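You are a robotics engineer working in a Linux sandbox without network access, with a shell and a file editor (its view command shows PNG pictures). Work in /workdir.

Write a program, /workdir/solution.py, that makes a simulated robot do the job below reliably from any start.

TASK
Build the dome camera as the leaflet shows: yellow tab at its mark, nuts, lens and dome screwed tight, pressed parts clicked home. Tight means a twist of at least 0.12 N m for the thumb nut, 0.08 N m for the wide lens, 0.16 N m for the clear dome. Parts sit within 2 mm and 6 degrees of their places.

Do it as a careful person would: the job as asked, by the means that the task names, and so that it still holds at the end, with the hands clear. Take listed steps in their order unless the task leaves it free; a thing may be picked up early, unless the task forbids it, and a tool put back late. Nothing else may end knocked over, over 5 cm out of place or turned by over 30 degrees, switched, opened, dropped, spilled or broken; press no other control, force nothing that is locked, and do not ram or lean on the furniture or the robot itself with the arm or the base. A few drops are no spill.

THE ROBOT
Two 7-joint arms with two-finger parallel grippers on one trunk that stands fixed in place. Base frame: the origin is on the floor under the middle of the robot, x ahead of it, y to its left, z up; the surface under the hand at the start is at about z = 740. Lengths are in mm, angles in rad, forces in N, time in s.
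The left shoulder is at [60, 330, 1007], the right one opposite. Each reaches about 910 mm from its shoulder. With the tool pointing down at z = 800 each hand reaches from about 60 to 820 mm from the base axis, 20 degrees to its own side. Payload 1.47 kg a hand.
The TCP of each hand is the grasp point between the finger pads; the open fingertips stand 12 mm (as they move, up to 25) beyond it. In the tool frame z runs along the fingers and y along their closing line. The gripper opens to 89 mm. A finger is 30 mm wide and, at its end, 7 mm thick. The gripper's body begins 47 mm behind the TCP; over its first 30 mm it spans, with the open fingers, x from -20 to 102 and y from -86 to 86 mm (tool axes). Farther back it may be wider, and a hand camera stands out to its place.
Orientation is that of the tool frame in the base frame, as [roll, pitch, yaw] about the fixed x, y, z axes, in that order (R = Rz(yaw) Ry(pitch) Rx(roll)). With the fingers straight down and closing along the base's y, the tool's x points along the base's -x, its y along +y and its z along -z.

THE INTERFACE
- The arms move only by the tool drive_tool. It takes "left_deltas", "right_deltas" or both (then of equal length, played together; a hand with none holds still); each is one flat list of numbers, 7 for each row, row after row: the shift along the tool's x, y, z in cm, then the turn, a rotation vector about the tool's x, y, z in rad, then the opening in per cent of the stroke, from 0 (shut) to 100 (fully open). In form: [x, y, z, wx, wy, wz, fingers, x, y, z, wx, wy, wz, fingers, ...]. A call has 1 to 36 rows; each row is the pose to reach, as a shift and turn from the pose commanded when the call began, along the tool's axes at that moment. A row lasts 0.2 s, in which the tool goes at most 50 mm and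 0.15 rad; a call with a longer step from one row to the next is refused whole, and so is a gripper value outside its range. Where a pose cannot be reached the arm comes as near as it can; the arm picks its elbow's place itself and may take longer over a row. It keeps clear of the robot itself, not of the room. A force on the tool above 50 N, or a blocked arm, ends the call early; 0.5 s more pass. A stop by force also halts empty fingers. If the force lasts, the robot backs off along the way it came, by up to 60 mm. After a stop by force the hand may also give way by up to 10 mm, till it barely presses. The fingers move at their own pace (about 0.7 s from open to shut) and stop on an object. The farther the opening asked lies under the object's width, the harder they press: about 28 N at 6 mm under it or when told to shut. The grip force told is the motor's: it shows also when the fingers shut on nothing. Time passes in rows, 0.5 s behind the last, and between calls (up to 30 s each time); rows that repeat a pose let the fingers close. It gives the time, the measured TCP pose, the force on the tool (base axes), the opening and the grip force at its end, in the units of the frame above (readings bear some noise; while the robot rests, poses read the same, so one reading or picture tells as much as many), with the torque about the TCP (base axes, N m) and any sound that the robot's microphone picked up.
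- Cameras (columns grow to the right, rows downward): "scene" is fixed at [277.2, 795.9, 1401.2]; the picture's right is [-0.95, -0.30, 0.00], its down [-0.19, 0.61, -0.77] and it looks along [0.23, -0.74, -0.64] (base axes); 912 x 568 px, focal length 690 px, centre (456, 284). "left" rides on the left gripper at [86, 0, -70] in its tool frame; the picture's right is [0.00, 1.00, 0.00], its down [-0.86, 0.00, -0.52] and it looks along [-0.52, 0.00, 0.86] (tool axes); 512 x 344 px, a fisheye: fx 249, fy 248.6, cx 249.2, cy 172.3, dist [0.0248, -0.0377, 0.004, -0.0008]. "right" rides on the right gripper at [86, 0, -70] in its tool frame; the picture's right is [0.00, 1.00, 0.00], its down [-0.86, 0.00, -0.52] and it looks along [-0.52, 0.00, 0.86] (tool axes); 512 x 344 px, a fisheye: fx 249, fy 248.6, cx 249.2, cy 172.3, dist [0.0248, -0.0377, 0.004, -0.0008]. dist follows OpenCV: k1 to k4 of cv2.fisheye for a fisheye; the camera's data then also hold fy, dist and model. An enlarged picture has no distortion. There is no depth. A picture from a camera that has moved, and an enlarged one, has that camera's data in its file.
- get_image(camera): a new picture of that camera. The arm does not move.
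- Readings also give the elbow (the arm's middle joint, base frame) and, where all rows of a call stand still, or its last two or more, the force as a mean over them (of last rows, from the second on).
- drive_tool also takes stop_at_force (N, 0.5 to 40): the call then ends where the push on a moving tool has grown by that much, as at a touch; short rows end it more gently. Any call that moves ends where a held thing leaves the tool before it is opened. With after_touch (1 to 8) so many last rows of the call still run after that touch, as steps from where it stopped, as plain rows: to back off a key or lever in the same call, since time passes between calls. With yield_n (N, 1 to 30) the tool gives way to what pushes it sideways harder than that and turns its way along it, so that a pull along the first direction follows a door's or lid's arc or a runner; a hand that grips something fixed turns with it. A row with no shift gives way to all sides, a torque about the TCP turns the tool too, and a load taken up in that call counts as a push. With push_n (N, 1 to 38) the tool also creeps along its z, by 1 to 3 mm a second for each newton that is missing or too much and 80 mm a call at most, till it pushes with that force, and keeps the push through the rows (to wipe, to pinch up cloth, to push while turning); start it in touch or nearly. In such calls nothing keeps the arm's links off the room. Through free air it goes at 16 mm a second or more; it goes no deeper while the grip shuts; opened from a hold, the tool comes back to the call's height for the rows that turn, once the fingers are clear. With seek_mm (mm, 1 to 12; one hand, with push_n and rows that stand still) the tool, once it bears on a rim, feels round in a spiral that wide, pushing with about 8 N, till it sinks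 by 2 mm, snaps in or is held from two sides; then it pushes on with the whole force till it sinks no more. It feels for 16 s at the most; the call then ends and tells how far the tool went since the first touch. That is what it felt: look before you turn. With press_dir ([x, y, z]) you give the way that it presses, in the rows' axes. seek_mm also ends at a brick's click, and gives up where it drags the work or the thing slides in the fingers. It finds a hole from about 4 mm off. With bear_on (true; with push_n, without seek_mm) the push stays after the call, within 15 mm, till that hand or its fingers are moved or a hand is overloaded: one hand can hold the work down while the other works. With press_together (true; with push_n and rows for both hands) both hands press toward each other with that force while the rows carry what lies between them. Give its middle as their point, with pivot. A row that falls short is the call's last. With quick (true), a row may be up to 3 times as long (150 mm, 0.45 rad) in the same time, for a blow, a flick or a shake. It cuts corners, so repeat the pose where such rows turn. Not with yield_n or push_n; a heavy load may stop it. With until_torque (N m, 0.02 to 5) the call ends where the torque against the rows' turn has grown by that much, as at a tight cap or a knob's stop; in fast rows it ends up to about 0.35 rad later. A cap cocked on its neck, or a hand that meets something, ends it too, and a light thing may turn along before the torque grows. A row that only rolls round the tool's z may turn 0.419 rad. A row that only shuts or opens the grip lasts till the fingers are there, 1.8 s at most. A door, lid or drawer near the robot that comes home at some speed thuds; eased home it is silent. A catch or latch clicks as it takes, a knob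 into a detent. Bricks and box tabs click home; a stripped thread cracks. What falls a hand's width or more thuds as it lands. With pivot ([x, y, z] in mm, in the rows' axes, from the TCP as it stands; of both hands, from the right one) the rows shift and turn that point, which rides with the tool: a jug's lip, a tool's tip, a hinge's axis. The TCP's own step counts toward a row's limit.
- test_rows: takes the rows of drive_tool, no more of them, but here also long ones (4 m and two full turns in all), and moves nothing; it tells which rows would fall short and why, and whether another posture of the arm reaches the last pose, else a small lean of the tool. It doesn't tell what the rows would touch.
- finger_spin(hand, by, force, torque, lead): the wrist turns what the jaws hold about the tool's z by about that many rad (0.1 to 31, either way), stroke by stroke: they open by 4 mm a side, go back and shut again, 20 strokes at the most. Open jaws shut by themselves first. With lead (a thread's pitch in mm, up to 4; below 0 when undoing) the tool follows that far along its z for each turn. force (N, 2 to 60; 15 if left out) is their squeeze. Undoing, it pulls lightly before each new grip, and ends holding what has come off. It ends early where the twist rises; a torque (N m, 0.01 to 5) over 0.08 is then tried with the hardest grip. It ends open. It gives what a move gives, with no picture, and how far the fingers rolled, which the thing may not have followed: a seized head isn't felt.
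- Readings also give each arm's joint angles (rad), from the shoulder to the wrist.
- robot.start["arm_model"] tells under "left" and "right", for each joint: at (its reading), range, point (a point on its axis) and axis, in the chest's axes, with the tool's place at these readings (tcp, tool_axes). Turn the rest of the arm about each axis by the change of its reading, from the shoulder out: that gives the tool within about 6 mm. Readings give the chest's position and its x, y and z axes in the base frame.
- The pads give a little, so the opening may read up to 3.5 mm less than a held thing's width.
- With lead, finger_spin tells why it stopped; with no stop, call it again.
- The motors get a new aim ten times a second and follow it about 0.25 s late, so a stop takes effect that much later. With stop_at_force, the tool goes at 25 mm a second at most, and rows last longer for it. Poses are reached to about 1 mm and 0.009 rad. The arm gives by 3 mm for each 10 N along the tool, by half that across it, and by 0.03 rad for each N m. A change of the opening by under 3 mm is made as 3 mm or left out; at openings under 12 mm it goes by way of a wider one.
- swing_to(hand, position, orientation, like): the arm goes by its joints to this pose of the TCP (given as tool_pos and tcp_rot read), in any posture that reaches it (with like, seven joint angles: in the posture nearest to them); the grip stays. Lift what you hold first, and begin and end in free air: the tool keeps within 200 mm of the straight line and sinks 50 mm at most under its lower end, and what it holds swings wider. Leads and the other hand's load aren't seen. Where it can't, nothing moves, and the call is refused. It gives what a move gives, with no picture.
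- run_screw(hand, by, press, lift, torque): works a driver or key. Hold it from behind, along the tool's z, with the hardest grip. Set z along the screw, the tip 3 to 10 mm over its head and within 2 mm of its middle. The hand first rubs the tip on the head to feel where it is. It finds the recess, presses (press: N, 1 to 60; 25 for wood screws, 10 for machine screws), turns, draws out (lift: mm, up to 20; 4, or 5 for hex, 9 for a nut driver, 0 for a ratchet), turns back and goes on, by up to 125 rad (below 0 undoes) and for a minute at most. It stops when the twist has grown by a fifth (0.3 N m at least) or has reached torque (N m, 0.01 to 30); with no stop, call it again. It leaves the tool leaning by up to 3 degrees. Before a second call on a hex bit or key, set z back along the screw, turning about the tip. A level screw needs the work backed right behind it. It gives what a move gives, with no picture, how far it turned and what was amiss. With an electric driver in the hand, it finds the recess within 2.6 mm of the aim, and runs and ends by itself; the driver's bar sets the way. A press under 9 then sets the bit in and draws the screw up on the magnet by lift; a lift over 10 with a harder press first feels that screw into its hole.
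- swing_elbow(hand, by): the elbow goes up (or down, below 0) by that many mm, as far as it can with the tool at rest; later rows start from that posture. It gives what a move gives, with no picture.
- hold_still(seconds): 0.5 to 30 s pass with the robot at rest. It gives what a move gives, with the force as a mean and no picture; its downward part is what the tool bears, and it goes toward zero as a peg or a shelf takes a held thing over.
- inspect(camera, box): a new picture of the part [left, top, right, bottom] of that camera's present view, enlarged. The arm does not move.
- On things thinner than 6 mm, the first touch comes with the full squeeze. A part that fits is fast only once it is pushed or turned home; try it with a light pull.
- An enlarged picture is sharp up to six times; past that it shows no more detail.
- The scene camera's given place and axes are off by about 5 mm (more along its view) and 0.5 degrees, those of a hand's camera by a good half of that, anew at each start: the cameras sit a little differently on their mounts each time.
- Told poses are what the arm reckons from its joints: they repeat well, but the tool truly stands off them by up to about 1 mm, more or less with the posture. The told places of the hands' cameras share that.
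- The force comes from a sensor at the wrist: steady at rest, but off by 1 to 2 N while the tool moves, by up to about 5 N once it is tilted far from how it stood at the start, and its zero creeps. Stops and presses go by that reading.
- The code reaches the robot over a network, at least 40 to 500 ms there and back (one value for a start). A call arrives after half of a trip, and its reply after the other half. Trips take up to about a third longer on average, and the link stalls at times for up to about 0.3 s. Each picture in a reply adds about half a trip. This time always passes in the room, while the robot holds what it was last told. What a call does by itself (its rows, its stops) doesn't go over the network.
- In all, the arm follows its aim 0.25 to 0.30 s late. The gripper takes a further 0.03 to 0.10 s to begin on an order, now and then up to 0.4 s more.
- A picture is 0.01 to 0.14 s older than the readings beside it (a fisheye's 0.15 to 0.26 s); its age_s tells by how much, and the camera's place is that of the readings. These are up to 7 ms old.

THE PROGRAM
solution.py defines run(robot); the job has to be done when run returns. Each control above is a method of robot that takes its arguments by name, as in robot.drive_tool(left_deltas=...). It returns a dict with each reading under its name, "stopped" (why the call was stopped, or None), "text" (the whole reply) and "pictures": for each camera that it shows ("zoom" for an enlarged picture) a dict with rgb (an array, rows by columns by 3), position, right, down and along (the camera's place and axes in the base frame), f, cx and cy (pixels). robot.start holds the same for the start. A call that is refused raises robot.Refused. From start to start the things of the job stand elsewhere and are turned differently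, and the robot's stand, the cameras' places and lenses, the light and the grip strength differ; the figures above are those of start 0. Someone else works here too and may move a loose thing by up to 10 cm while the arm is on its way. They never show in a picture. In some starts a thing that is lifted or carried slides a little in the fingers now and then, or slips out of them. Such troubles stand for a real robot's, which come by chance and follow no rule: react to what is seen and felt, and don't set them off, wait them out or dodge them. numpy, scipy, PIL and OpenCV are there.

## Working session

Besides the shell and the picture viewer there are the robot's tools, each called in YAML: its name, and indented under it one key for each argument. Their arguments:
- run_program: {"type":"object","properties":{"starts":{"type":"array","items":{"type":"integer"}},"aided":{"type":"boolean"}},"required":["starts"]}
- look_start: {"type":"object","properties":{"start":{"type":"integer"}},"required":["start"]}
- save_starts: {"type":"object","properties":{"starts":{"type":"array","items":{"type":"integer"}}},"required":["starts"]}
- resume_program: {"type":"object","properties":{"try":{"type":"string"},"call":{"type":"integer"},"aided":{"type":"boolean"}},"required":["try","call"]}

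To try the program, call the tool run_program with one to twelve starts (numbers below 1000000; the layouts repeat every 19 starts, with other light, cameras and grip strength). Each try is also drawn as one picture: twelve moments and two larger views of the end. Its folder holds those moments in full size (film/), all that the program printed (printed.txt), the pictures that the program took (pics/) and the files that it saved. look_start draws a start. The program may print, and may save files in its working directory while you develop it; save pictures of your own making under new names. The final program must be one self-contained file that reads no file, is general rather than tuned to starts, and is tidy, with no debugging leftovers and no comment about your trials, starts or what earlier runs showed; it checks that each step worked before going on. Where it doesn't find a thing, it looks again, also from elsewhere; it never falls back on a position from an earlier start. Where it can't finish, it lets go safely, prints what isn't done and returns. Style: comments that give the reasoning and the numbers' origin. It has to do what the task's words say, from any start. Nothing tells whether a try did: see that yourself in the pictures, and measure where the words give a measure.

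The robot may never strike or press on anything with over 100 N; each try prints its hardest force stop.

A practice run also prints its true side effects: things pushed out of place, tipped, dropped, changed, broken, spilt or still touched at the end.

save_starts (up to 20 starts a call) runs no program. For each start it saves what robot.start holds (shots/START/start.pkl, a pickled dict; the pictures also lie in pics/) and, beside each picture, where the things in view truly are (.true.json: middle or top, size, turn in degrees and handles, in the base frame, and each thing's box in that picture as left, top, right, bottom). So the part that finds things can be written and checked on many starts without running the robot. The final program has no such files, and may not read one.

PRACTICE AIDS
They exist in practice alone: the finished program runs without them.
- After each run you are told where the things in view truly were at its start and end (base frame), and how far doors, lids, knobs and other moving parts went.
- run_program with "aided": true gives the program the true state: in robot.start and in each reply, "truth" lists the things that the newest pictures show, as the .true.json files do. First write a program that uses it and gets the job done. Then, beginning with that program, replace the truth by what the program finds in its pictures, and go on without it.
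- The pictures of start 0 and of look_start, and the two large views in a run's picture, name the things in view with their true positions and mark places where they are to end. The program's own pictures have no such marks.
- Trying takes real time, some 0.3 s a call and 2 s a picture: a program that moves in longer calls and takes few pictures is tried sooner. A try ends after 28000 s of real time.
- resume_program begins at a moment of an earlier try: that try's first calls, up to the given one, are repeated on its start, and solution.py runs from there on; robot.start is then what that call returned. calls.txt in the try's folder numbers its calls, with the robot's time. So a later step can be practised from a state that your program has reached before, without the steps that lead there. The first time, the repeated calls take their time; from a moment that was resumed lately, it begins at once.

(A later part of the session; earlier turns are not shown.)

```bash
cd /workdir; cat src/c_shapes* src/f_bench*
```

```text
# ----------------------------------------------------------------------------------------------
# The kit. Sizes in mm, measured in enlarged pictures of the parts; z counts from a part's foot.
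# ----------------------------------------------------------------------------------------------
class Paint(namedtuple("Paint", "tint spread")):
    """A colour as the logarithms of red over green, of blue over green and of the brightness."""

    def likeness(self, tints):
        return 1 / (1 + (((tints - np.float32(self.tint)) / np.float32(self.spread)) ** 2).sum(-1) ** 2)


# Read from pictures of the bench. The table's and the trays' paints take in their shadows too.
RED = Paint((0.59, -0.06, 4.92), (0.22, 0.2, 1.2))
BLUE = Paint((-0.28, 0.2, 4.68), (0.14, 0.13, 0.9))
WHITE = Paint((-0.02, 0.02, 5.35), (0.16, 0.16, 0.55))
CREAM = Paint((0.02, -0.08, 5.35), (0.16, 0.12, 0.35))
GREY = Paint((0.0, 0.04, 4.7), (0.22, 0.14, 0.45))
SLATE = Paint((-0.01, 0.03, 4.3), (0.2, 0.14, 0.35))
BLACK = Paint((0.05, 0.03, 3.85), (0.4, 0.18, 0.6))
CLEAR = Paint((0.08, 0.02, 4.95), (0.25, 0.13, 0.4))
GOLD = Paint((0.21, -0.8, 4.9), (0.2, 0.42, 0.7))
ORANGE = Paint((0.57, -0.5, 4.85), (0.25, 0.25, 0.6))
GREEN = Paint((-0.26, -0.16, 4.5), (0.24, 0.2, 0.8))
ROYAL = Paint((-0.32, 0.48, 4.8), (0.25, 0.2, 0.6))
GROUND = (RED, BLUE)


def rectangle(x, y, half_x, half_y):
    return [(x - half_x, y - half_y), (x + half_x, y - half_y), (x + half_x, y + half_y), (x - half_x, y + half_y)]


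def circle(x, y, z, radius, count=16):
    return np.array([(x, y, z) + radius * level(a) for a in np.arange(count) * math.tau / count])


def patch(x, y, z, half_x, half_y):
    return np.array([(x + half_x * u, y + half_y * v, z) for u in (-1, -0.5, 0, 0.5, 1) for v in (-1, 0, 1)])


class Kind:
    """A kind of part in one of its postures, with what tells it from the others.

    body: (radius, top) or (radius, top, x, y) drums that take in the whole part.
    zones: (inner radius, outer radius, z, paints) of rings on its upper side.
    marks: (points, paint) of patches that show which way it is turned.
    part: the same part in the posture in which it is built in, if this is another one.
    """

    def __init__(self, name, shape, body, zones, marks=(), count=1, part=None):
        self.name, self.shape, self.zones, self.marks, self.count = name, shape, zones, marks, count
        self.body = [(*drum, 0, 0)[:4] for drum in body]
        self.radius = max(radius + math.hypot(x, y) for radius, _, x, y in self.body)
        self.height = max(drum[1] for drum in self.body)
        self.part = part or self

    def drums(self, pose, margin=0.0):
        return [Drum(pose * Pose((x, y, 0)), radius + margin, -margin, top + margin) for radius, top, x, y in self.body]


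NEAR, FAR = (-80, 80), (110, 250)
STUDS = [(0.0, 37.5), (-29.55, -23.1), (29.55, -23.1)]
STUD_TOP = 24.5
WHITE_SOCKET, ORANGE_SOCKET, SLOT = (-31.2, 16.9), (31.2, 16.9), (0, -35.3)

BASE = Kind(
    "base",
    Shape([Rim(55.46, 3.3, NEAR, -1), Rim(51.8, 9.85, (130, 230), -1), Rim(50.22, 9.7, (125, 235), 1),
           *polygon([(0, -46.3), (-6.1, -35.8), (6.1, -35.8)], 3.5),
           *[Rim(1.57, STUD_TOP, at=s) for s in STUDS], *[Flanks(2.4, 16, 23, at=s) for s in STUDS]]),
    [(56, 4), (52, 10), *[(2.4, STUD_TOP, *s) for s in STUDS]],
    [(0, 30, 3.5, [WHITE]), (30, 55, 3.5, [WHITE, GREY])], [(circle(0, -39.3, 3.5, 2), ORANGE)])
SLEEVE = Kind(
    "spacer sleeve", Shape([Rim(6.41, 10.35), Rim(2.84, 9.7, FAR, 1), Rim(6.58, -0.1, (-60, 60))]),
    [(6.5, 10.5)], [(3.8, 5.4, 10.4, [CREAM]), (0, 1.6, 9, [GREY, SLATE, BLACK, *GROUND])], count=3)
BOARD = Kind(
    "board",
    Shape([Rim(47.37, 1.72), *[Rim(3.07, 1.93, at=s) for s in STUDS], Rim(15.85, 29.57, FAR), Rim(13.17, 25.8, FAR, -1),
           Rim(8.35, 6.97, FAR, -1, WHITE_SOCKET), Rim(9.17, 6.95, FAR, 0, ORANGE_SOCKET)], [(0, 0, 16.5, 1.6, 25)]),
    [(47.5, 2), (16, 29.6), (8.4, 7, *WHITE_SOCKET), (9.2, 7, *ORANGE_SOCKET), *[(6, 7, x, SLOT[1]) for x in (-8, 0, 8)]],
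    [(24, 45, 1.7, [GREEN]), (0, 11, 26, [WHITE])],
    [(circle(*ORANGE_SOCKET, 7, 8.4), ORANGE), (circle(*WHITE_SOCKET, 7, 7.4), WHITE)])
NUT = Kind(
    "thumb nut", Shape([Rim(2.9, 11.2, sign=1), Rim(7.5, 10.85, FAR), Rim(7.8, 3.0, (-60, 60))]),
    [(7.6, 12)], [(4, 6.8, 11.5, [GOLD])], count=3)
# The card is built in on its edge, with its label to -y. It comes lying flat, with that edge to +y.
CARD = Kind(
    "radio card",
    Shape([*polygon(rectangle(0, 0.1, 10.85, 2.9), 13.8),
           *[Line((-6, -3.3, z), (6, -3.3, z), (0, 0, out), -1) for z, out in ((6.1, -1), (11.9, 1))],
           *[Line((-8, 3 * s, 0.3), (8, 3 * s, 0.3), (0, s, 0)) for s in (-1, 1)]],
          [(x, 0, 3.2, 0, 13.6) for x in (-7.5, -3.75, 0, 3.75, 7.5)]),
    [(4.5, 14, x, 0) for x in (-7.5, 0, 7.5)], [(0, 2.5, 13.8, [ROYAL])],
    [(patch(0, 0, 13.8, 9, 1.2), ROYAL), (patch(0, 0, 0, 6, 1.5)[:, [0, 2, 1]] + (0, -3.3, 9), WHITE)])
FLAT_CARD = Kind(
    "radio card",
    Shape([*polygon(rectangle(0, -2.04, 7.87, 2.91), 6.6, -1), *polygon(rectangle(0, -0.1, 10.85, 6.78), 6.1),
           *polygon(rectangle(0, 0, 10.85, 6.97), 0.3)], [(-4, 0, 6.6, 0, 6), (4, 0, 6.6, 0, 6)]),
    [(8.5, 6.6, x, 0) for x in (-4.4, 4.4)], [(0, 8, 6.5, [WHITE, ROYAL])],
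    [(patch(0, -2, 6.6, 6, 1.5), WHITE), (patch(0, 4, 6.3, 8, 1.2), ROYAL)], part=CARD)
CAPSULE = Kind(
    "drying capsule",
    Shape([Rim(6.82, 12.6, FAR), Rim(6.83, 12.45, NEAR, -1), Rim(7.2, 0.25, (-60, 60)), Flanks(6.9, 3, 11)]),
    [(7, 13)], [(0, 6, 12.6, [ORANGE])])
MICROPHONE = Kind(
    "microphone", Shape([Rim(4.53, 13.43, sign=1), Rim(5.39, 13.26, FAR), Rim(5.94, 0.26, (-60, 60))]),
    [(5.9, 13.5)], [(0, 2.2, 13.4, [SLATE]), (2.2, 3.4, 13.4, [SLATE]), (4.6, 5.6, 13.4, [WHITE, GREY])])
MODULE = Kind(
    "night module",
    Shape([Rim(12.55, 0, (-50, 50)), Rim(12.47, 7.96, NEAR, 1), Rim(5.36, 19.93, at=(0, 5)),
           *[Line((7 * s, -3, 18.8), (7 * s, 3, 18.8), (s, 0, 0)) for s in (-1, 1)],
           *polygon([(-11.0, -0.4), (-13.3, -0.4), (-11.4, -6.9), (-9.6, -5.8)], 7.5, -1)],
          [(0, -3, 7, 9, 18.5), (0, 3, 7, 9, 18.5)]),
    [(12.5, 8), (7, 19, 0, -3), (7, 20, 0, 3.5)], [(0, 10, 9, [BLACK, SLATE])],
    [(np.array([11.9 * level(a) + 7.5 * UP for a in np.radians([187, 191, 196, 201, 205])]), GOLD)])
IR_RING = Kind(
    "infrared ring",
    Shape([Rim(22.36, 1.38, (-110, 110)), Rim(16.53, 0.95, NEAR, 1), Rim(16.94, 7.92, NEAR), Rim(11.4, 14.77, NEAR),
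           Rim(12.72, 13.73, FAR)], [(0, 0, 13, 0, 13)]),
    [(22.4, 3), (17, 8), (13, 15)], [(12, 15.5, 9, [BLACK, SLATE]), (18, 21.8, 1.5, [GREY, WHITE])])
LENS = Kind(
    "wide lens",
    Shape([Rim(14.8, 11.1, FAR, 1), Rim(14.98, -0.2, (-60, 60), 1), Rim(11.39, 12.45), Flanks(14.92, 1, 10, 1)]),
    [(15, 13)], [(0, 11, 11, [BLACK]), (11, 14, 11, [BLACK])])
SEAL = Kind(
    "light seal", Shape([Rim(18.31, 9.34), Rim(15.46, 9.17), Rim(18.4, -0.25, NEAR, 1)]),
    [(18.4, 10)], [(15.8, 18, 9.4, [GREY, SLATE]), (0, 10, 5, GROUND)])
HOUSING = Kind(
    "housing", Shape([Rim(55.54, 0, (-35, 35)), Rim(55.52, 25.48, (-120, 120)), Rim(25.13, 39.97, (-60, 60), 1)]),
    [(55.5, 26), (42, 30), (27.2, 41)], [(31, 53, 28, [WHITE]), (0, 15, 41, [BLACK, *GROUND])])
LINER = Kind(
    "dome liner", Shape([Rim(19.49, 22.36), Rim(26.22, 0.5, (-50, 50), 1), Rim(20.96, 23.0, (140, 220), 1)]),
    [(26.5, 14), (23, 24)], [(21, 24.5, 18, [BLACK, SLATE]), (0, 8, 12, [BLACK, *GROUND])])
DOME = Kind(
    "clear dome", Shape([Rim(29.59, 0, NEAR), Rim(27.38, 9.08), Rim(29.34, 9.0, FAR)]),
    [(29.6, 9), (27.5, 32), (20, 46)], [(27.6, 29.2, 8, [CLEAR]), (10, 22, 9, GROUND)])
PARTS = [SLEEVE, BOARD, NUT, CARD, CAPSULE, MICROPHONE, MODULE, IR_RING, LENS, SEAL, HOUSING, LINER, DOME]
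POSTURES = [*PARTS, FLAT_CARD]

# The work as it looks with the board on (15 mm up) and with the housing on (4 mm up).
DECK = Kind(
    "base with its board",
    Shape([Rim(55.46, 3.3, (-60, 60), -1), Rim(47.37, 16.72), Rim(15.85, 44.57, FAR),
           Rim(8.35, 21.97, FAR, -1, WHITE_SOCKET), Rim(9.17, 21.95, FAR, 0, ORANGE_SOCKET),
           *polygon(rectangle(*SLOT, 13, 5.7), 22), *polygon([(0, -46.7), (-4, -42), (4, -42)], 16.7, -1)],
          [(0, 0, 16.5, 16.6, 40)]),
    [(56, 4), (52, 10), (47.5, 17), (16, 44.6)], [(26, 45, 16.7, [GREEN]), (50, 55, 6, [WHITE, GREY])],
    [(circle(*ORANGE_SOCKET, 22, 8.4), ORANGE), (circle(*WHITE_SOCKET, 22, 7.4), WHITE)])
SHELL = Kind(
    "base with its housing",
    Shape([Rim(55.54, 4, (-35, 35)), Rim(55.52, 29.48, (-120, 120)), Rim(25.13, 43.97, (-60, 60), 1)]),
    [(55.5, 30), (42, 34), (27.2, 45)], [(31, 53, 32, [WHITE])])


# ----------------------------------------------------------------------------------------------
# How each part is held, where it goes and how it is fastened
# ----------------------------------------------------------------------------------------------
TURNS = np.arange(24) * math.tau / 24
SPARE = 8.0  # the jaws open this much wider than a part
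Grip = namedtuple("Grip", "width held toll")  # held: the part's pose in the tool frame


def grip_at(width, point, yaw=0.0, tilt=0.0, offset=0.0):
    """The grip that puts a point of the part between the fingertips, `offset` mm from their middle."""
    axes = tool_axes(yaw, tilt)
    held = Pose(point - axes @ (offset, 0, tip_depth(width)), axes).inverse()
    return Grip(width, held, (offset / 8) ** 2 + 10 * abs(tilt))


def grips_of(width, tips, yaws=(0.0,)):
    """Grips with the fingertips so high over a part's foot: off their middle near a wall, leaning to reach far."""
    return [grip_at(width, max(tips, 1.5 + 7.5 * tilt) * UP, yaw, tilt, offset) for yaw in yaws
            for tilt, offset in ((0, 0), (0, -8), (0, 8), (0, -12), (0, 12), (0.2, 8), (0.35, 8))]


ENDS = (-math.pi / 2, math.pi / 2)
GRIPS = {
    SLEEVE: grips_of(13, 4.5), BOARD: grips_of(32, 14, TURNS), NUT: grips_of(15, 2.5),
    FLAT_CARD: grips_of(21.7, 1.5, ENDS), CARD: grips_of(21.7, 7.5, ENDS), CAPSULE: grips_of(14, 7),
    MICROPHONE: grips_of(11.8, 7), MODULE: grips_of(14, 11, ENDS), IR_RING: grips_of(25.6, 9.5),
    LENS: grips_of(30, 4.5), HOUSING: grips_of(54.3, 34.5), LINER: grips_of(53, 5), DOME: grips_of(59, 2),
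    # The seal squashes, so one corner of the fingers takes it by the upper half of its wall.
    SEAL: [grip_at(2.4, np.array([0, y, 5.3]), 0, -math.pi / 4, -15.5) for y in (-17, 17)],
    # The base is wider than the jaws open: they take two of its studs, or later the board's column.
    BASE: [grip_at(63.9, np.array([*np.add(STUDS[i - 1], STUDS[i]) / 2, 16.5]),
                   heading(np.subtract(STUDS[i], STUDS[i - 1])) + end) for i in range(3) for end in ENDS],
    DECK: [grip_at(32, 36 * UP, yaw) for yaw in TURNS],
}
# Taken at a slant of 55 degrees, the flat card can be tipped by 78 degrees, from where it falls on its edge.
TIPPING_GRIP = grip_at(21.7, np.array([0, -2.55, 1.3]), -math.pi / 2, math.radians(-55), -15.5)
TIPPED = Pose((0, 6.95, 0), turn((math.radians(-78), 0, 0))) * Pose((0, -6.95, 0))
STOOD = Pose.upright((0, 10.2, 0), math.pi)

# A push fit: the fingertips, so far apart, press on the part so high over its foot.
Push = namedtuple("Push", "gap z")
# A thread. The fingers turn it with their tips at height z and `offset` mm off its axis, by `swing` rad to
# either side, for about `angle` rad till the twist reaches `snug`. It is then tightened to `tight`, a quarter or
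# more over the task's figure, while the other hand's fingertips bear on `hold` (radius, height).
Thread = namedtuple("Thread", "width z offset swing angle snug tight hold")
NUT_THREAD = Thread(15, 23.6, 9, 1.1, 44, 0.05, 0.15, (0, 49.6))
LENS_THREAD = Thread(30, 59, 0, 1.5, 19, 0.05, 0.12, (23.5, 45.3))
DOME_THREAD = Thread(59, 44, 0, 1.5, 19, 0.075, 0.22, (41, 37))
# Heights are those of the part's foot over the base's: it ends at `seat`, stands at `entry` if it misses its
# way in, and sinks to `rest` under a light push.
Step = namedtuple("Step", "kind seat entry rest fastening", defaults=(None,))
STEPS = [
    *[Step(SLEEVE, (*stud, 4.6), STUD_TOP, 7) for stud in STUDS],
    Step(BOARD, (0, 0, 15), STUD_TOP, 15),
    *[Step(NUT, (*stud, 16.7), STUD_TOP, 22, NUT_THREAD) for stud in STUDS],
    Step(CARD, (*SLOT, 16.7), 22, 17.3, Push(0, 14)),
    Step(CAPSULE, (*ORANGE_SOCKET, 17), 22, 17.5, Push(0, 12.8)),
    Step(MICROPHONE, (*WHITE_SOCKET, 17), 22, 17.5, Push(0, 13.5)),
    Step(MODULE, (0, 0, 41), 44.6, 41.7, Push(0, 20.2)),
    Step(IR_RING, (0, 0, 45), 62, 46, Push(28, 8)),
    Step(LENS, (0, 0, 53.5), 61, 56, LENS_THREAD),
    Step(SEAL, (0, 0, 53), 66, 60.5, Push(32, 9.5)),
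    Step(HOUSING, (0, 0, 4), 10, 5, Push(58, 32)),
    Step(LINER, (0, 0, 41), 45, 42, Push(34, 23)),
    Step(DOME, (0, 0, 37), 46, 43, DOME_THREAD),
]


# ----------------------------------------------------------------------------------------------
# What stands where, and which grip has room
# ----------------------------------------------------------------------------------------------
Plan = namedtuple("Plan", "cost hand grip thing start goal")


class Bench:
    def __init__(self):
        self.trays, self.leaflet, self.table = [], [], None
        self.loose, self.fitted, self.work = [], [], None
        self.failures = []

    @property
    def stage(self):
        kinds = [step.kind for step in self.fitted]
        return SHELL if HOUSING in kinds else DECK if BOARD in kinds else BASE

    def floor(self, point):
        in_tray = any(tray.distance(np.array([*point[:2], TRAY_FLOOR])) < -5 for tray in self.trays)
        return TRAY_FLOOR if in_tray else TABLE

    def learn(self, views):
        """Takes all places from a set of pictures; gives the kinds that are wanted but not found."""
        ground = Ground(views)
        self.trays, self.leaflet, self.table = ground.trays(), ground.leaflet(), ground.table()
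        counts = {kind: kind.count - sum(step.kind is kind for step in self.fitted) for kind in [*PARTS, self.stage]}
        kinds = [kind for kind in [*POSTURES, self.stage] if counts[kind.part]]
        things = choose([thing for view in views for thing in Palette(view).things(kinds, self.floor)], counts)
        self.loose = [thing for thing in things if thing.kind is not self.stage]
        self.work = next((thing.pose for thing in things if thing.kind is self.stage), None)
        return [kind for kind in counts if sum(thing.kind.part is kind for thing in things) < counts[kind]]

    def forget(self, thing):
        self.loose = [other for other in self.loose if other is not thing]

    @contextlib.contextmanager
    def leaving_out(self, thing):
        loose = self.loose
        self.forget(thing)
        yield
        self.loose = loose

    def work_shape(self):
        """The work's outline, with the small parts on it as things that hide some of it."""
        bulk = [(x + step.seat[0], y + step.seat[1], radius - 0.1, step.seat[2], step.seat[2] + top)
                for step in self.fitted if step.kind not in (BOARD, HOUSING) for radius, top, x, y in step.kind.body]
        return Shape(self.stage.shape.edges, [*self.stage.shape.bulk, *bulk])

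    def solids(self, without=None):
        """All that stands on the table, but for the leaflet and one thing."""
        solids = [wall for tray in self.trays for wall in tray_walls(tray)]
        solids += [drum for thing in self.loose if thing is not without for drum in thing.kind.drums(thing.pose)]
        if self.work and not (without and without.kind is self.stage):
            solids += BASE.drums(self.work)
            solids += [drum for step in self.fitted for drum in step.kind.drums(self.work * Pose(step.seat))]
        return solids

    def top_along(self, start, end, radius):
        """The height of the tallest thing within a radius of a straight way."""
        way = np.linspace(start, end, 40)
        tops = [max(map(self.floor, way))]
        for solid in self.solids():
            way[:, 2] = top = solid.pose.at[2] + np.ravel(solid.high)[-1]
            if solid.distance(way).min() < radius:
                tops.append(top)
        return max(tops)

    def off_leaflet(self, tool):
        """The pose, drawn back from the leaflet as far as the hand needs to turn round (its body is 135 mm long)."""
        for slab in self.leaflet:
            lack = 145 - slab.distance(tool.at + 47 * UP)
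            if lack > 0:
                tool = tool.shifted(-lack / math.cos(LEAFLET_LEAN) * level(slab.pose.yaw))
        return tool

    def crowding(self, tools, gap, solids):
        """For each pose, how much the fingers lack of 6 mm of room, and the hand's body of 16 mm."""
        fingers, body = hand_points(gap)
        points = np.array([tool.outer(np.r_[fingers, body]) for tool in tools])
        wanted = np.r_[np.full(len(fingers), 6.0), np.full(len(body), 16.0)]
        near = [solid for solid in solids if solid.distance(tools[0].at) < 220]
        return sum((np.maximum(wanted - solid.distance(points), 0).max(1) ** 2 for solid in [*near, *self.leaflet]),
                   np.zeros(len(tools)))

    def costs(self, hand, grip, poses, solids):
        """What speaks against holding a part at each of some poses, those that have failed before included."""
        tools = [pose * grip.held.inverse() for pose in poses]
        failed = [sum(side == hand.side and apart(tool.at, old.at) < 20 and abs(wrap(yaw_of(tool) - yaw_of(old))) < 0.5
                      for side, old in self.failures) for tool in tools]
        return self.crowding(tools, grip.width + SPARE, solids) + [hand.effort(t) for t in tools] + 25 * np.array(failed)

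    def plan(self, thing, goals, hands, grips):
        """The best hand and grip to take a thing to one of some poses. A round thing counts as turned any way."""
        starts = [thing.pose] if thing.kind.marks else [Pose.upright(thing.pose.at, yaw) for yaw in TURNS]
        solids, plans = self.solids(thing), []
        for hand in hands:
            for grip in grips:
                first, second = (self.costs(hand, grip, poses, solids) for poses in (starts, goals))
                wrists = [[hand.wrist_at(pose * grip.held.inverse()) for pose in poses] for poses in (starts, goals)]
                # Of ways that are equally good, that with the least turning is the quickest.
                cost = first[:, None] + second + 0.3 * np.abs(np.subtract.outer(*wrists)) + grip.toll
                i, j = np.unravel_index(cost.argmin(), cost.shape)
                plans.append(Plan(cost[i, j], hand, grip, thing, starts[i], goals[j]))
        return min(plans, key=lambda plan: plan.cost)

    def unease(self, spots, thing, hands):
        """What speaks against places for a thing: too little room, the leaflet, or a long reach for either hand."""
        points = spots * (1, 1, 0) + (TRAY_FLOOR + 1) * UP
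        room = np.min([solid.distance(points) for solid in self.solids(thing)]
                      + [[cv2.pointPolygonTest(self.table, (x, y), True) for x, y, _ in spots]], 0) - thing.kind.radius
        lacks = [(30 - room) / 3, *[(np.linalg.norm((spots - hand.shoulder)[:, :2], axis=1) - 630) / 5 for hand in hands],
                 *[(120 - slab.distance(points)) / 5 for slab in self.leaflet]]
        return (np.maximum(lacks, 0) ** 2).sum(0)

    def free_spots(self, thing, hands, within=math.inf):
        """Places for a thing that both hands reach, the best and then the nearest first."""
        spots = plane((350, 640), (-400, 401), TABLE, 10.0).reshape(-1, 3)
        ways = np.linalg.norm(spots - thing.pose.at, axis=1)
        order = np.argsort(self.unease(spots, thing, hands) + 0.01 * ways)
        return [np.array([*spot[:2], self.floor(spot)]) for spot in spots[order[ways[order] < within][:300]]]
```

```bash
cd /workdir; cat src/g_job*
```

```text
# ----------------------------------------------------------------------------------------------
# Looking, taking and putting down
# ----------------------------------------------------------------------------------------------
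Load = namedtuple("Load", "kind width held origin")
# From 960 mm a picture covers 300 mm ahead by 320 mm across. The second round looks between the first one's places.
SURVEY_ROUNDS = ([(336, 120), (486, 120), (650, 120), (650, 420), (486, 420), (336, 420)],
                 [(400, 20), (570, 20), (570, 270), (570, 520), (400, 520), (400, 270)])


class Worker:
    def __init__(self, robot):
        self.link = Link(robot)
        self.hands = [Hand(self.link, side) for side in ("left", "right")]
        self.bench = Bench()

    def other(self, hand):
        return self.hands[hand is self.hands[0]]

    def safe_height(self, hand, start, end):
        """The TCP's height at which a hand and its load pass 12 mm over what stands between two poses."""
        def over(points, radius):
            return self.bench.top_along(start.at, end.at, radius) + 12 - min((points @ p.axes[2]).min() for p in (start, end))

        fingers, body = hand_points(min(hand.gap, hand.opening))
        if hand.load:
            # A load is carried low, so that it does not fall far if it slips.
            lowest = np.r_[fingers, hand.load.held.outer(circle(0, 0, 0, hand.load.kind.radius))]
            return max(over(lowest, np.linalg.norm(lowest[:, :2], axis=1).max() + 20), over(body, 200))
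        # An empty hand also clears the tallest loose part, wherever someone may have put it.
        return max(over(fingers, 80), over(body, 200), TRAY_FLOOR + DOME.height + 33)

    def move_over(self, hand, tool):
        """Takes a hand over all things and round the leaflet, till it hangs over a pose."""
        start, stops = hand.pose, [tool]
        if abs(hand.wrist_at(tool) - hand.wrist) > 0.3:
            stops = [*(self.bench.off_leaflet(p) for p in (start, tool) if self.bench.off_leaflet(p) is not p), tool]
        for stop in stops:
            stop = stop.at_height(max(stop.at[2], self.safe_height(hand, stop, stop)))
            arrived = hand.travel(stop, self.safe_height(hand, hand.pose, stop), 24 if hand.load else 45)
        if not arrived:
            self.bench.failures.append((hand.side, tool))
            raise Trouble(f"the {hand.side} hand does not reach its place")

    def park(self, hand):
        spot = np.array([380.0, 380.0 * hand.outward, 980.0])
        if np.linalg.norm(hand.pose.at - spot) > 30:
            yaw = yaw_of(hand.pose) + hand.azimuth(spot) - hand.azimuth(hand.pose.at)
            self.move_over(hand, Pose(spot, tool_axes(yaw - hand.outward * 0.4 * hand.wrist)))

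    def approach(self, hand, tool):
        self.park(self.other(hand))
        self.move_over(hand, tool)

    def survey(self):
        """Looks over the whole table; a second time, from other places, if something is missing."""
        views = []
        for places in SURVEY_ROUNDS:
            for hand in self.hands:
                self.park(self.other(hand))
                for x, y in places:
                    hand.opening = STROKE
                    hand.travel(hand.hanging(x, hand.outward * y, 960), 960)
                    views.append(hand.view((121, 0, 377, 220)))
                    if hand.mount is MOUNT:
                        hand.calibrate()
                        views[-1].camera = views[-1].tool * hand.mount
            if not self.bench.learn(views):
                break
        if not self.bench.work:
            raise Trouble(f"the {self.bench.stage.name} is not to be seen")

    def find_work(self, hand):
        """Measures where the work stands now: it is light, and each step shifts or turns it a little."""
        bench, shape = self.bench, self.bench.work_shape()
        pose = bench.work.at_height(bench.floor(bench.work.at))
        view = hand.look(pose.at + 15 * UP, 68)
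        if hand.load:
            view = view.behind(hand.load.kind.drums(view.tool * hand.load.held, 1.0))
        pose = slide_onto(view, shape, pose, 7)
        if bench.stage.marks:
            pose = slide_onto(view, shape, turn_onto(view, shape, pose, 0.6), 1.5)
        fit = settle([(view, shape)], pose, (5, 5, 0.3, 1e-3, 1e-3, 0.05 if bench.stage.marks else 1e-3))
        if fit.support < 0.4:
            raise Trouble(f"the {bench.stage.name} is not where it was")
        bench.work = Pose.upright(fit.pose.at, fit.pose.yaw)
        return bench.work

    def find_part(self, hand, thing, pose):
        kind = thing.kind
        near = [solid for solid in self.bench.solids(thing) if solid.distance(pose.at) < kind.radius + 40]
        view = hand.look(pose.at + kind.height / 2 * UP, kind.radius + 14).behind(near)
        pose = slide_onto(view, kind.shape, pose.at_height(self.bench.floor(pose.at)), 7)
        if kind.marks:
            pose = turn_onto(view, kind.shape, pose, 0.3)
        fit = settle([(view, kind.shape)], pose, (5, 5, 0.4, 1e-3, 1e-3, 0.1 if kind.marks else 1e-3))
        if fit.support < 0.4:
            raise Trouble(f"the {kind.name} is not where it was")
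        return Pose.upright(fit.pose.at, fit.pose.yaw)

    def find_load(self, hand):
        """Measures how the held part sits between the fingers."""
        load, kind = hand.load, hand.load.kind
        if not hand.holds(load.width):
            raise Trouble(f"the {kind.name} is no longer in the hand")
        view = hand.look((hand.pose * load.held).at + kind.height / 2 * UP, kind.radius + 10)
        prior = view.tool * load.held
        slack = (1, 1, 0.4, 0.02, 0.02, 0.04 if kind is BOARD else 1e-3)
        fit = settle([(view, kind.shape)], slide_onto(view, kind.shape, prior, 2.5), slack, prior=prior)
        if fit.support < 0.35 or apart(fit.pose.at, prior.at) > 2:
            raise Trouble(f"the {kind.name} has slid in the fingers")
        held = Pose(view.tool.inner(fit.pose.at), load.held.axes @ turn(wrap(fit.pose.yaw - prior.yaw) * UP))
        hand.load = load._replace(held=held)

    def close_on(self, hand, tool, width):
        """Goes down round a part of this width and shuts the jaws on it."""
        hand.go(tool.at_height(hand.pose.at[2]))
        if hand.lower(tool, 5) < 1.5:
            hand.settle_at(tool, 0.7)
            hand.set_gap(0)
            if hand.holds(width):
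                return
        self.bench.failures.append((hand.side, tool))
        raise Trouble("the fingers do not get round the part")

    def pick(self, plan):
        hand, grip, thing = plan.hand, plan.grip, plan.thing
        hand.opening = grip.width + SPARE
        self.approach(hand, plan.start * grip.held.inverse())
        pose = self.find_work(hand) if thing.kind is self.bench.stage else self.find_part(hand, thing, plan.start)
        self.close_on(hand, pose * grip.held.inverse(), grip.width)
        # The jaws centre the part between them; along their pads it stays where it was seen.
        seen = hand.pose.inner(pose.at)
        hand.load = Load(thing.kind, grip.width, Pose((seen[0], grip.held.at[1], seen[2]), grip.held.axes), pose)
        self.bench.forget(thing)

    def let_go(self, hand, width):
        hand.set_gap(width + SPARE)
        hand.load = None
        hand.go(hand.pose.at_height(max(hand.pose.at[2], self.safe_height(hand, hand.pose, hand.pose))), 12)

    def put_down(self, hand, pose):
        tool = pose * hand.load.held.inverse()
        self.move_over(hand, tool)
        hand.lower(tool.shifted(4 * UP), 4)
        hand.lower(tool.shifted(-3 * UP), 1.2, 5)
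        self.let_go(hand, hand.load.width)

    def relay(self, plan):
        """Moves a loose part to another place on the table."""
        self.pick(plan)
        self.put_down(plan.hand, plan.goal)
        self.bench.loose.append(plan.thing._replace(pose=plan.goal))
        return self.bench.loose[-1]

    def withdraw(self):
        """Puts back what a hand carries, lets go of all else, and parks both hands."""
        for hand in self.hands:
            if hand.load and hand.holds(hand.load.width):
                with contextlib.suppress(Trouble):
                    self.put_down(hand, hand.load.origin)
            hand.load = None
            if hand.pose.at[2] < 900:
                hand.set_gap(hand.gap + SPARE if hand.gap > 1.2 else 0)
                hand.go(hand.pose * Pose((0, 0, -45)), 12)
        for hand in self.hands:
            with contextlib.suppress(Trouble):
                self.park(hand)


# ----------------------------------------------------------------------------------------------
# The steps of the leaflet
# ----------------------------------------------------------------------------------------------
PECKS = [np.zeros(3), *circle(0, 0, 0, 0.8, 6)]
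# A hand screws from its own side of the work, 1.12 rad off straight ahead; the other one then has room to
# come in from opposite and hold the work down.
SCREW_SIDE = 1.12


class Builder(Worker):
    def best_plan(self, things, goals, hands):
        """A part is built in with the fingers upright, if it has such a grip."""
        kind = things[0].kind
        grips = [grip for grip in GRIPS[kind] if grip.held.lean < 0.1] or GRIPS[kind]
        return min((self.bench.plan(thing, goals, hands, grips) for thing in things), key=lambda plan: plan.cost)

    def loose(self, kind):
        things = [thing for thing in self.bench.loose if thing.kind.part is kind]
        if not things:
            raise Trouble(f"no {kind.name} is to be seen")
        return things

    def bring_near(self, kind, goals):
        """Plans a part's way to the work. One that is far off or hemmed in is first moved to a free spot."""
        things = [self.stand_card(thing) if thing.kind is FLAT_CARD else thing for thing in self.loose(kind)]
        direct = self.best_plan(things, goals, self.hands)
        if direct.cost < 25:
            return direct
        spot = self.bench.free_spots(direct.thing, self.hands)[0]
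        with self.bench.leaving_out(direct.thing):
            moved = [Thing(kind, Pose.upright(spot, yaw), 1) for yaw in (TURNS[::4] if kind.marks else [0])]
            onward = self.best_plan(moved, goals, self.hands)
        ends = [onward.thing.pose] if kind.marks else [Pose.upright(spot, yaw) for yaw in TURNS]
        relay = min((self.bench.plan(thing, ends, self.hands, GRIPS[kind]) for thing in things), key=lambda p: p.cost)
        if relay.cost + onward.cost > direct.cost - 15:
            return direct
        return self.best_plan([self.relay(relay)], goals, self.hands)

    def stand_card(self, thing):
        """Lays the card with its lower edge away from a shoulder, where there is room, and tips it onto that edge."""
        bench, solids = self.bench, self.bench.solids(thing)
        options = [(hand, thing.pose) for hand in self.hands]
        options += [(hand, Pose.upright(spot, hand.azimuth(spot) - math.pi / 2))
                    for spot in bench.free_spots(thing, self.hands)[::10] for hand in self.hands]
        hand, pose = min(options, key=lambda o: bench.costs(o[0], TIPPING_GRIP, [o[1], o[1] * TIPPED], solids).sum())
        if pose is not thing.pose:
            thing = self.relay(bench.plan(thing, [pose], self.hands, GRIPS[FLAT_CARD]))
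        self.pick(Plan(0, hand, TIPPING_GRIP, thing, thing.pose, None))
        flat = hand.load.origin
        self.put_down(hand, flat * TIPPED)
        bench.loose.append(Thing(CARD, flat * STOOD, 1))
        return bench.loose[-1]

    def work_spot(self, within):
        """The best place on the bare table for the work, and how much better it is than the present one."""
        bench = self.bench
        thing = Thing(bench.stage, bench.work, 1)
        spots = [spot for spot in bench.free_spots(thing, self.hands, within) if spot[2] == TABLE and spot[0] > 415]
        spots = np.array([bench.work.at, *spots[:1]])
        unease = bench.unease(spots, thing, self.hands)
        return spots[unease.argmin()], unease[0] - unease.min()

    def place_base(self):
        """Moves the base to where both hands reach it with room to spare, unless it stands there already."""
        bench = self.bench
        spot, gain = self.work_spot(math.inf)
        if gain > 15:
            goals = [Pose.upright(spot, yaw) for yaw in TURNS]
            plan = bench.plan(Thing(BASE, bench.work, 1), goals, self.hands, GRIPS[BASE])
            self.pick(plan)
            bench.work = None
            self.put_down(plan.hand, plan.goal)
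            bench.work = plan.goal

    def present(self, hand, step):
        """Turns the work on the table, by the board's column, till a nut's stud is on this hand's side."""
        bench = self.bench
        yaw = hand.outward * SCREW_SIDE - heading(step.seat)
        if step.kind is NUT and abs(wrap(bench.work.yaw - yaw)) > 0.35:
            goal = Pose.upright(self.work_spot(25)[0], yaw)
            self.pick(bench.plan(Thing(DECK, bench.work, 1), [goal], [hand], GRIPS[DECK]))
            held, width, hand.load = hand.load.held, hand.load.width, None
            hand.travel((goal * held.inverse()).at_height(hand.pose.at[2]), hand.pose.at[2], 10)
            bench.work = hand.pose * held
            self.let_go(hand, width)
            self.find_work(hand)

    def screw_axis(self, hand, step):
        """A frame on a thread's axis; its x points to the side from which the hand works."""
        work = self.bench.work
        axis = work.outer((*step.seat[:2], 0))
        return Pose.upright(axis, heading(axis - work.at) if step.kind is NUT else hand.outward * SCREW_SIDE)

    def put_on(self, step):
        """Fetches a step's part and sets it into its place; gives the hand that did it."""
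        bench, kind, screwed = self.bench, step.kind, isinstance(step.fastening, Thread)
        rest = np.array([*step.seat[:2], step.rest])
        goals = [bench.work * Pose.upright(rest + 30 * screwed * UP, yaw) for yaw in ([0] if kind.marks else TURNS)]
        plan = self.bring_near(kind, goals)
        hand = plan.hand
        if screwed:
            self.present(hand, step)
            goal = self.screw_axis(hand, step) * Pose.upright(step.rest * UP, 0.45)
            plan = self.best_plan([plan.thing], [goal], [hand])
        place = bench.work.inverse() * plan.goal
        self.pick(plan)
        if not any(self.insert(hand, step, self.take_aim(hand, place)) for _ in range(3)):
            bench.failures.append((hand.side, hand.pose))
            raise Trouble(f"the {kind.name} does not go in")
        bench.fitted.append(step)
        width, axis, hand.load = hand.load.width, (hand.pose * hand.load.held).at, None
        if screwed:
            self.stroke(hand, axis, 0.9, step.fastening.snug)
        self.let_go(hand, width)
        return hand

    def take_aim(self, hand, place):
        """Measures the work and the held part from one pose, so that the camera's errors cancel."""
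        tool = self.bench.work * place * hand.load.held.inverse()
        aside = tool.shifted((33 + 0.3 * hand.load.kind.radius) * level(yaw_of(tool)))
        self.approach(hand, aside.at_height(self.safe_height(hand, aside, tool)))
        self.find_load(hand)
        return self.find_work(hand) * place * hand.load.held.inverse()

    def insert(self, hand, step, tool):
        """Lowers the held part to its rest, pecking round the aim if it meets the rim; tells if it went in."""
        hover = tool.shifted((step.entry + 2 - step.rest) * UP)
        hand.go(tool.at_height(hand.pose.at[2]), 24)
        if hand.lower(hover, 5) > 1.5:
            return False
        deep = 3 + min(2.5, 0.55 * (step.entry - step.rest))
        for peck in PECKS:
            hand.settle_at(hover.shifted(peck))
            if hand.lower(tool.shifted(peck - 3 * UP), 1.2, deep) < deep:
                return True
            hand.go(hand.pose.at_height(hover.at[2]), 5)
        return False

    def standing_proud(self, hand, step):
        """How far a step's part stands over its seat, by a picture. One that is not there has to be fetched anew."""
        bench, kind = self.bench, step.kind
        seat = self.find_work(hand) * Pose(step.seat)
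        blinds = [drum for other in bench.fitted if other is not step
                  for drum in other.kind.drums(bench.work * Pose(other.seat), -0.5)]
        view = hand.look(seat.at + kind.height / 2 * UP, kind.radius + 12).behind(blinds)
        poses = [seat.shifted(z * UP) for z in np.arange(-1, step.rest - step.seat[2] + 3, 0.4)]
        fit = settle([(view, kind.shape)], best_of(view, kind.shape, poses),
                     (0.5, 0.5, 1, 0.01, 0.01, 0.1 if kind.marks else 1e-3))
        if fit.support < 0.3 or apart(fit.pose.at, seat.at) > 2:
            bench.fitted.remove(step)
            raise Trouble(f"the {kind.name} is not in its place")
        return fit.pose.at[2] - seat.at[2]

    def press_home(self, hand, step):
        """Presses a part with the fingertips. The task's push fits take up to 45 N; the robot stops at 50 N."""
        bench, grip = self.bench, grip_at(step.fastening.gap, step.fastening.z * UP)
        poses = [bench.work * Pose.upright((*step.seat[:2], step.rest), yaw) for yaw in TURNS]
        tools = [pose * grip.held.inverse() for pose in poses]
        costs = bench.costs(hand, grip, poses, bench.solids()) + [abs(hand.wrist_at(t) - hand.wrist) for t in tools]
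        tool, hand.opening = tools[costs.argmin()], grip.width
        self.approach(hand, tool)
        hand.lower(tool.shifted(4 * UP), 5)
        hand.settle_at(tool.shifted(4 * UP), 0.6)
        hand.press(tool, 47)
        hand.go(tool.at_height(self.safe_height(hand, tool, tool)), 12)

    def stroke(self, hand, axis, angle, snug):
        """Shuts the jaws and turns them clockwise with a light push; tells if the twist rose to `snug`."""
        start, hand.opening = hand.pose, 0
        arc = [start.swung(axis, -a) for a in np.linspace(0, angle, math.ceil(angle / 0.38) + 1)]
        push = hand.push(5)
        stopped = hand.drive([start, *(p.shifted(push) for p in arc), arc[-1].shifted(0.2 * push)],
                             quick=True, until_torque=snug)
        return bool(stopped)

    def run_down(self, hand, step):
        """Turns a nut, lens or dome stroke by stroke till it is snug."""
        thread = step.fastening
        wrench = grip_at(thread.width, thread.z * UP, 0, 0, thread.offset).held.inverse()
        hand.opening = thread.width + SPARE
        self.approach(hand, self.screw_axis(hand, step) * wrench)
        self.find_work(hand)
        self.close_on(hand, self.screw_axis(hand, step) * wrench, thread.width)
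        for count in range(math.ceil(0.65 * thread.angle / thread.swing)):
            axis, hand.opening = self.screw_axis(hand, step), thread.width + SPARE - 2
            now = wrap(yaw_of(hand.pose) - axis.yaw)
            back = [(axis * wrench).swung(axis.at, a) for a in np.linspace(now, thread.swing, 2 + int((thread.swing - now) / 0.38))]
            hand.drive([hand.pose, *back[1:], back[-1]], quick=True)
            snug = self.stroke(hand, axis.at, 2 * thread.swing, thread.snug)
            if not hand.holds(thread.width):
                raise Trouble(f"the {step.kind.name} is no longer between the fingers")
            if snug:
                break
            if count % 3 == 2:
                self.find_work(hand)
        self.let_go(hand, thread.width)

    def hold_down(self, hand, side, step):
        """Leans a hand's shut fingertips on the work with 18 N, at 45 degrees and from opposite `side`."""
        radius, z = step.fastening.hold
        axes = turn((side + math.pi - hand.outward * math.pi / 2) * UP) @ turn((-hand.outward * math.pi / 4, 0, 0)) @ DOWN
        tool = Pose(self.bench.work.at - radius * level(side) + z * UP - tip_depth(0) * axes[:, 2], axes)
        hand.opening = 0
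        self.move_over(hand, tool * Pose((0, 0, -80)))
        hand.go(tool.shifted(5 * UP) * Pose((0, 0, -8)), 20)
        hand.go(tool.shifted(5 * UP), 5, stop_at_force=6)
        if not 0.5 < hand.lower(tool.shifted(-5 * UP), 1.2, 8) < 8:
            raise Trouble("the holding hand finds no hold")
        way = unit(0.15 * level(side) - UP) @ axes
        hand.drive([hand.pose] * 6, push_n=18, bear_on=True, press_dir=[float(v) for v in way])

    def tighten(self, hand, step):
        """Twists a part on, by the wrist's torque reading, while the other hand holds; tells if it got tight."""
        thread, helper = step.fastening, self.other(hand)
        # The hand stands 9 mm off the axis with its camera outward, and turns 0.35 rad to either side at most.
        wrench = grip_at(thread.width, thread.z * UP, math.pi + 0.35, 0, -9).held.inverse()
        hand.opening = thread.width + SPARE
        self.approach(hand, self.screw_axis(hand, step) * wrench)
        self.find_work(hand)
        axis = self.screw_axis(hand, step)
        zero = hand.twist(axis.at)
        self.close_on(hand, axis * wrench, thread.width)
        self.hold_down(helper, axis.yaw, step)
        twist, turned = 0.0, 0.0
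        while twist < thread.tight and turned < 0.7:
            angle = 0.1 if twist < 0.6 * thread.tight else 0.05
            if hand.drive([hand.pose.swung(axis.at, -share * angle) for share in (0.5, 1, 1)]):
                raise Trouble("the hands are in each other's way")
            twist, turned = hand.twist(axis.at) - zero, turned + angle
        hand.set_gap(thread.width + SPARE)
        helper.go(helper.pose * Pose((0, 0, -80)), 12)
        self.let_go(hand, thread.width)
        return twist >= thread.tight

    def screw_home(self, hand, step):
        for _ in range(3):
            self.present(hand, step)
            self.run_down(hand, step)
            self.present(hand, step)
            if self.tighten(hand, step):
                return
        raise Trouble(f"the {step.kind.name} does not get tight")

    def do(self, step, clicks):
        bench = self.bench
        if bench.stage is BASE:
            self.place_base()
        if step in bench.fitted:
            hand = min(self.hands, key=lambda h: apart(h.shoulder, bench.work.at))
            hand.opening = 60
            self.approach(hand, hand.hanging(*bench.work.at[:2] + (20, 0), 0))
        else:
            hand = self.put_on(step)
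        proud = self.standing_proud(hand, step)
        if step.fastening:
            if isinstance(step.fastening, Thread):
                self.screw_home(hand, step)
            elif self.link.clicks == clicks:
                self.press_home(hand, step)
            proud = self.standing_proud(hand, step)
        if proud > 2:
            raise Trouble(f"the {step.kind.name} stands {proud:.1f} mm too high")

    def build(self):
        """Does the steps in order. After any trouble it lets go, looks over the table and tries again."""
        lost = True
        for step in STEPS:
            clicks = self.link.clicks
            for _ in range(5):
                try:
                    if lost:
                        self.survey()
                    lost = False
                    self.do(step, clicks)
                    break
                except Trouble as trouble:
                    print(f"{step.kind.name}: {trouble}")
                    lost = True
                    self.withdraw()
            else:
                return STEPS[STEPS.index(step):]
        return []


def run(robot):
    builder = Builder(robot)
    undone = builder.build()
    builder.withdraw()
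    print("Not done: " + ", ".join(step.kind.name for step in undone) if undone else "The dome camera is built.")
```

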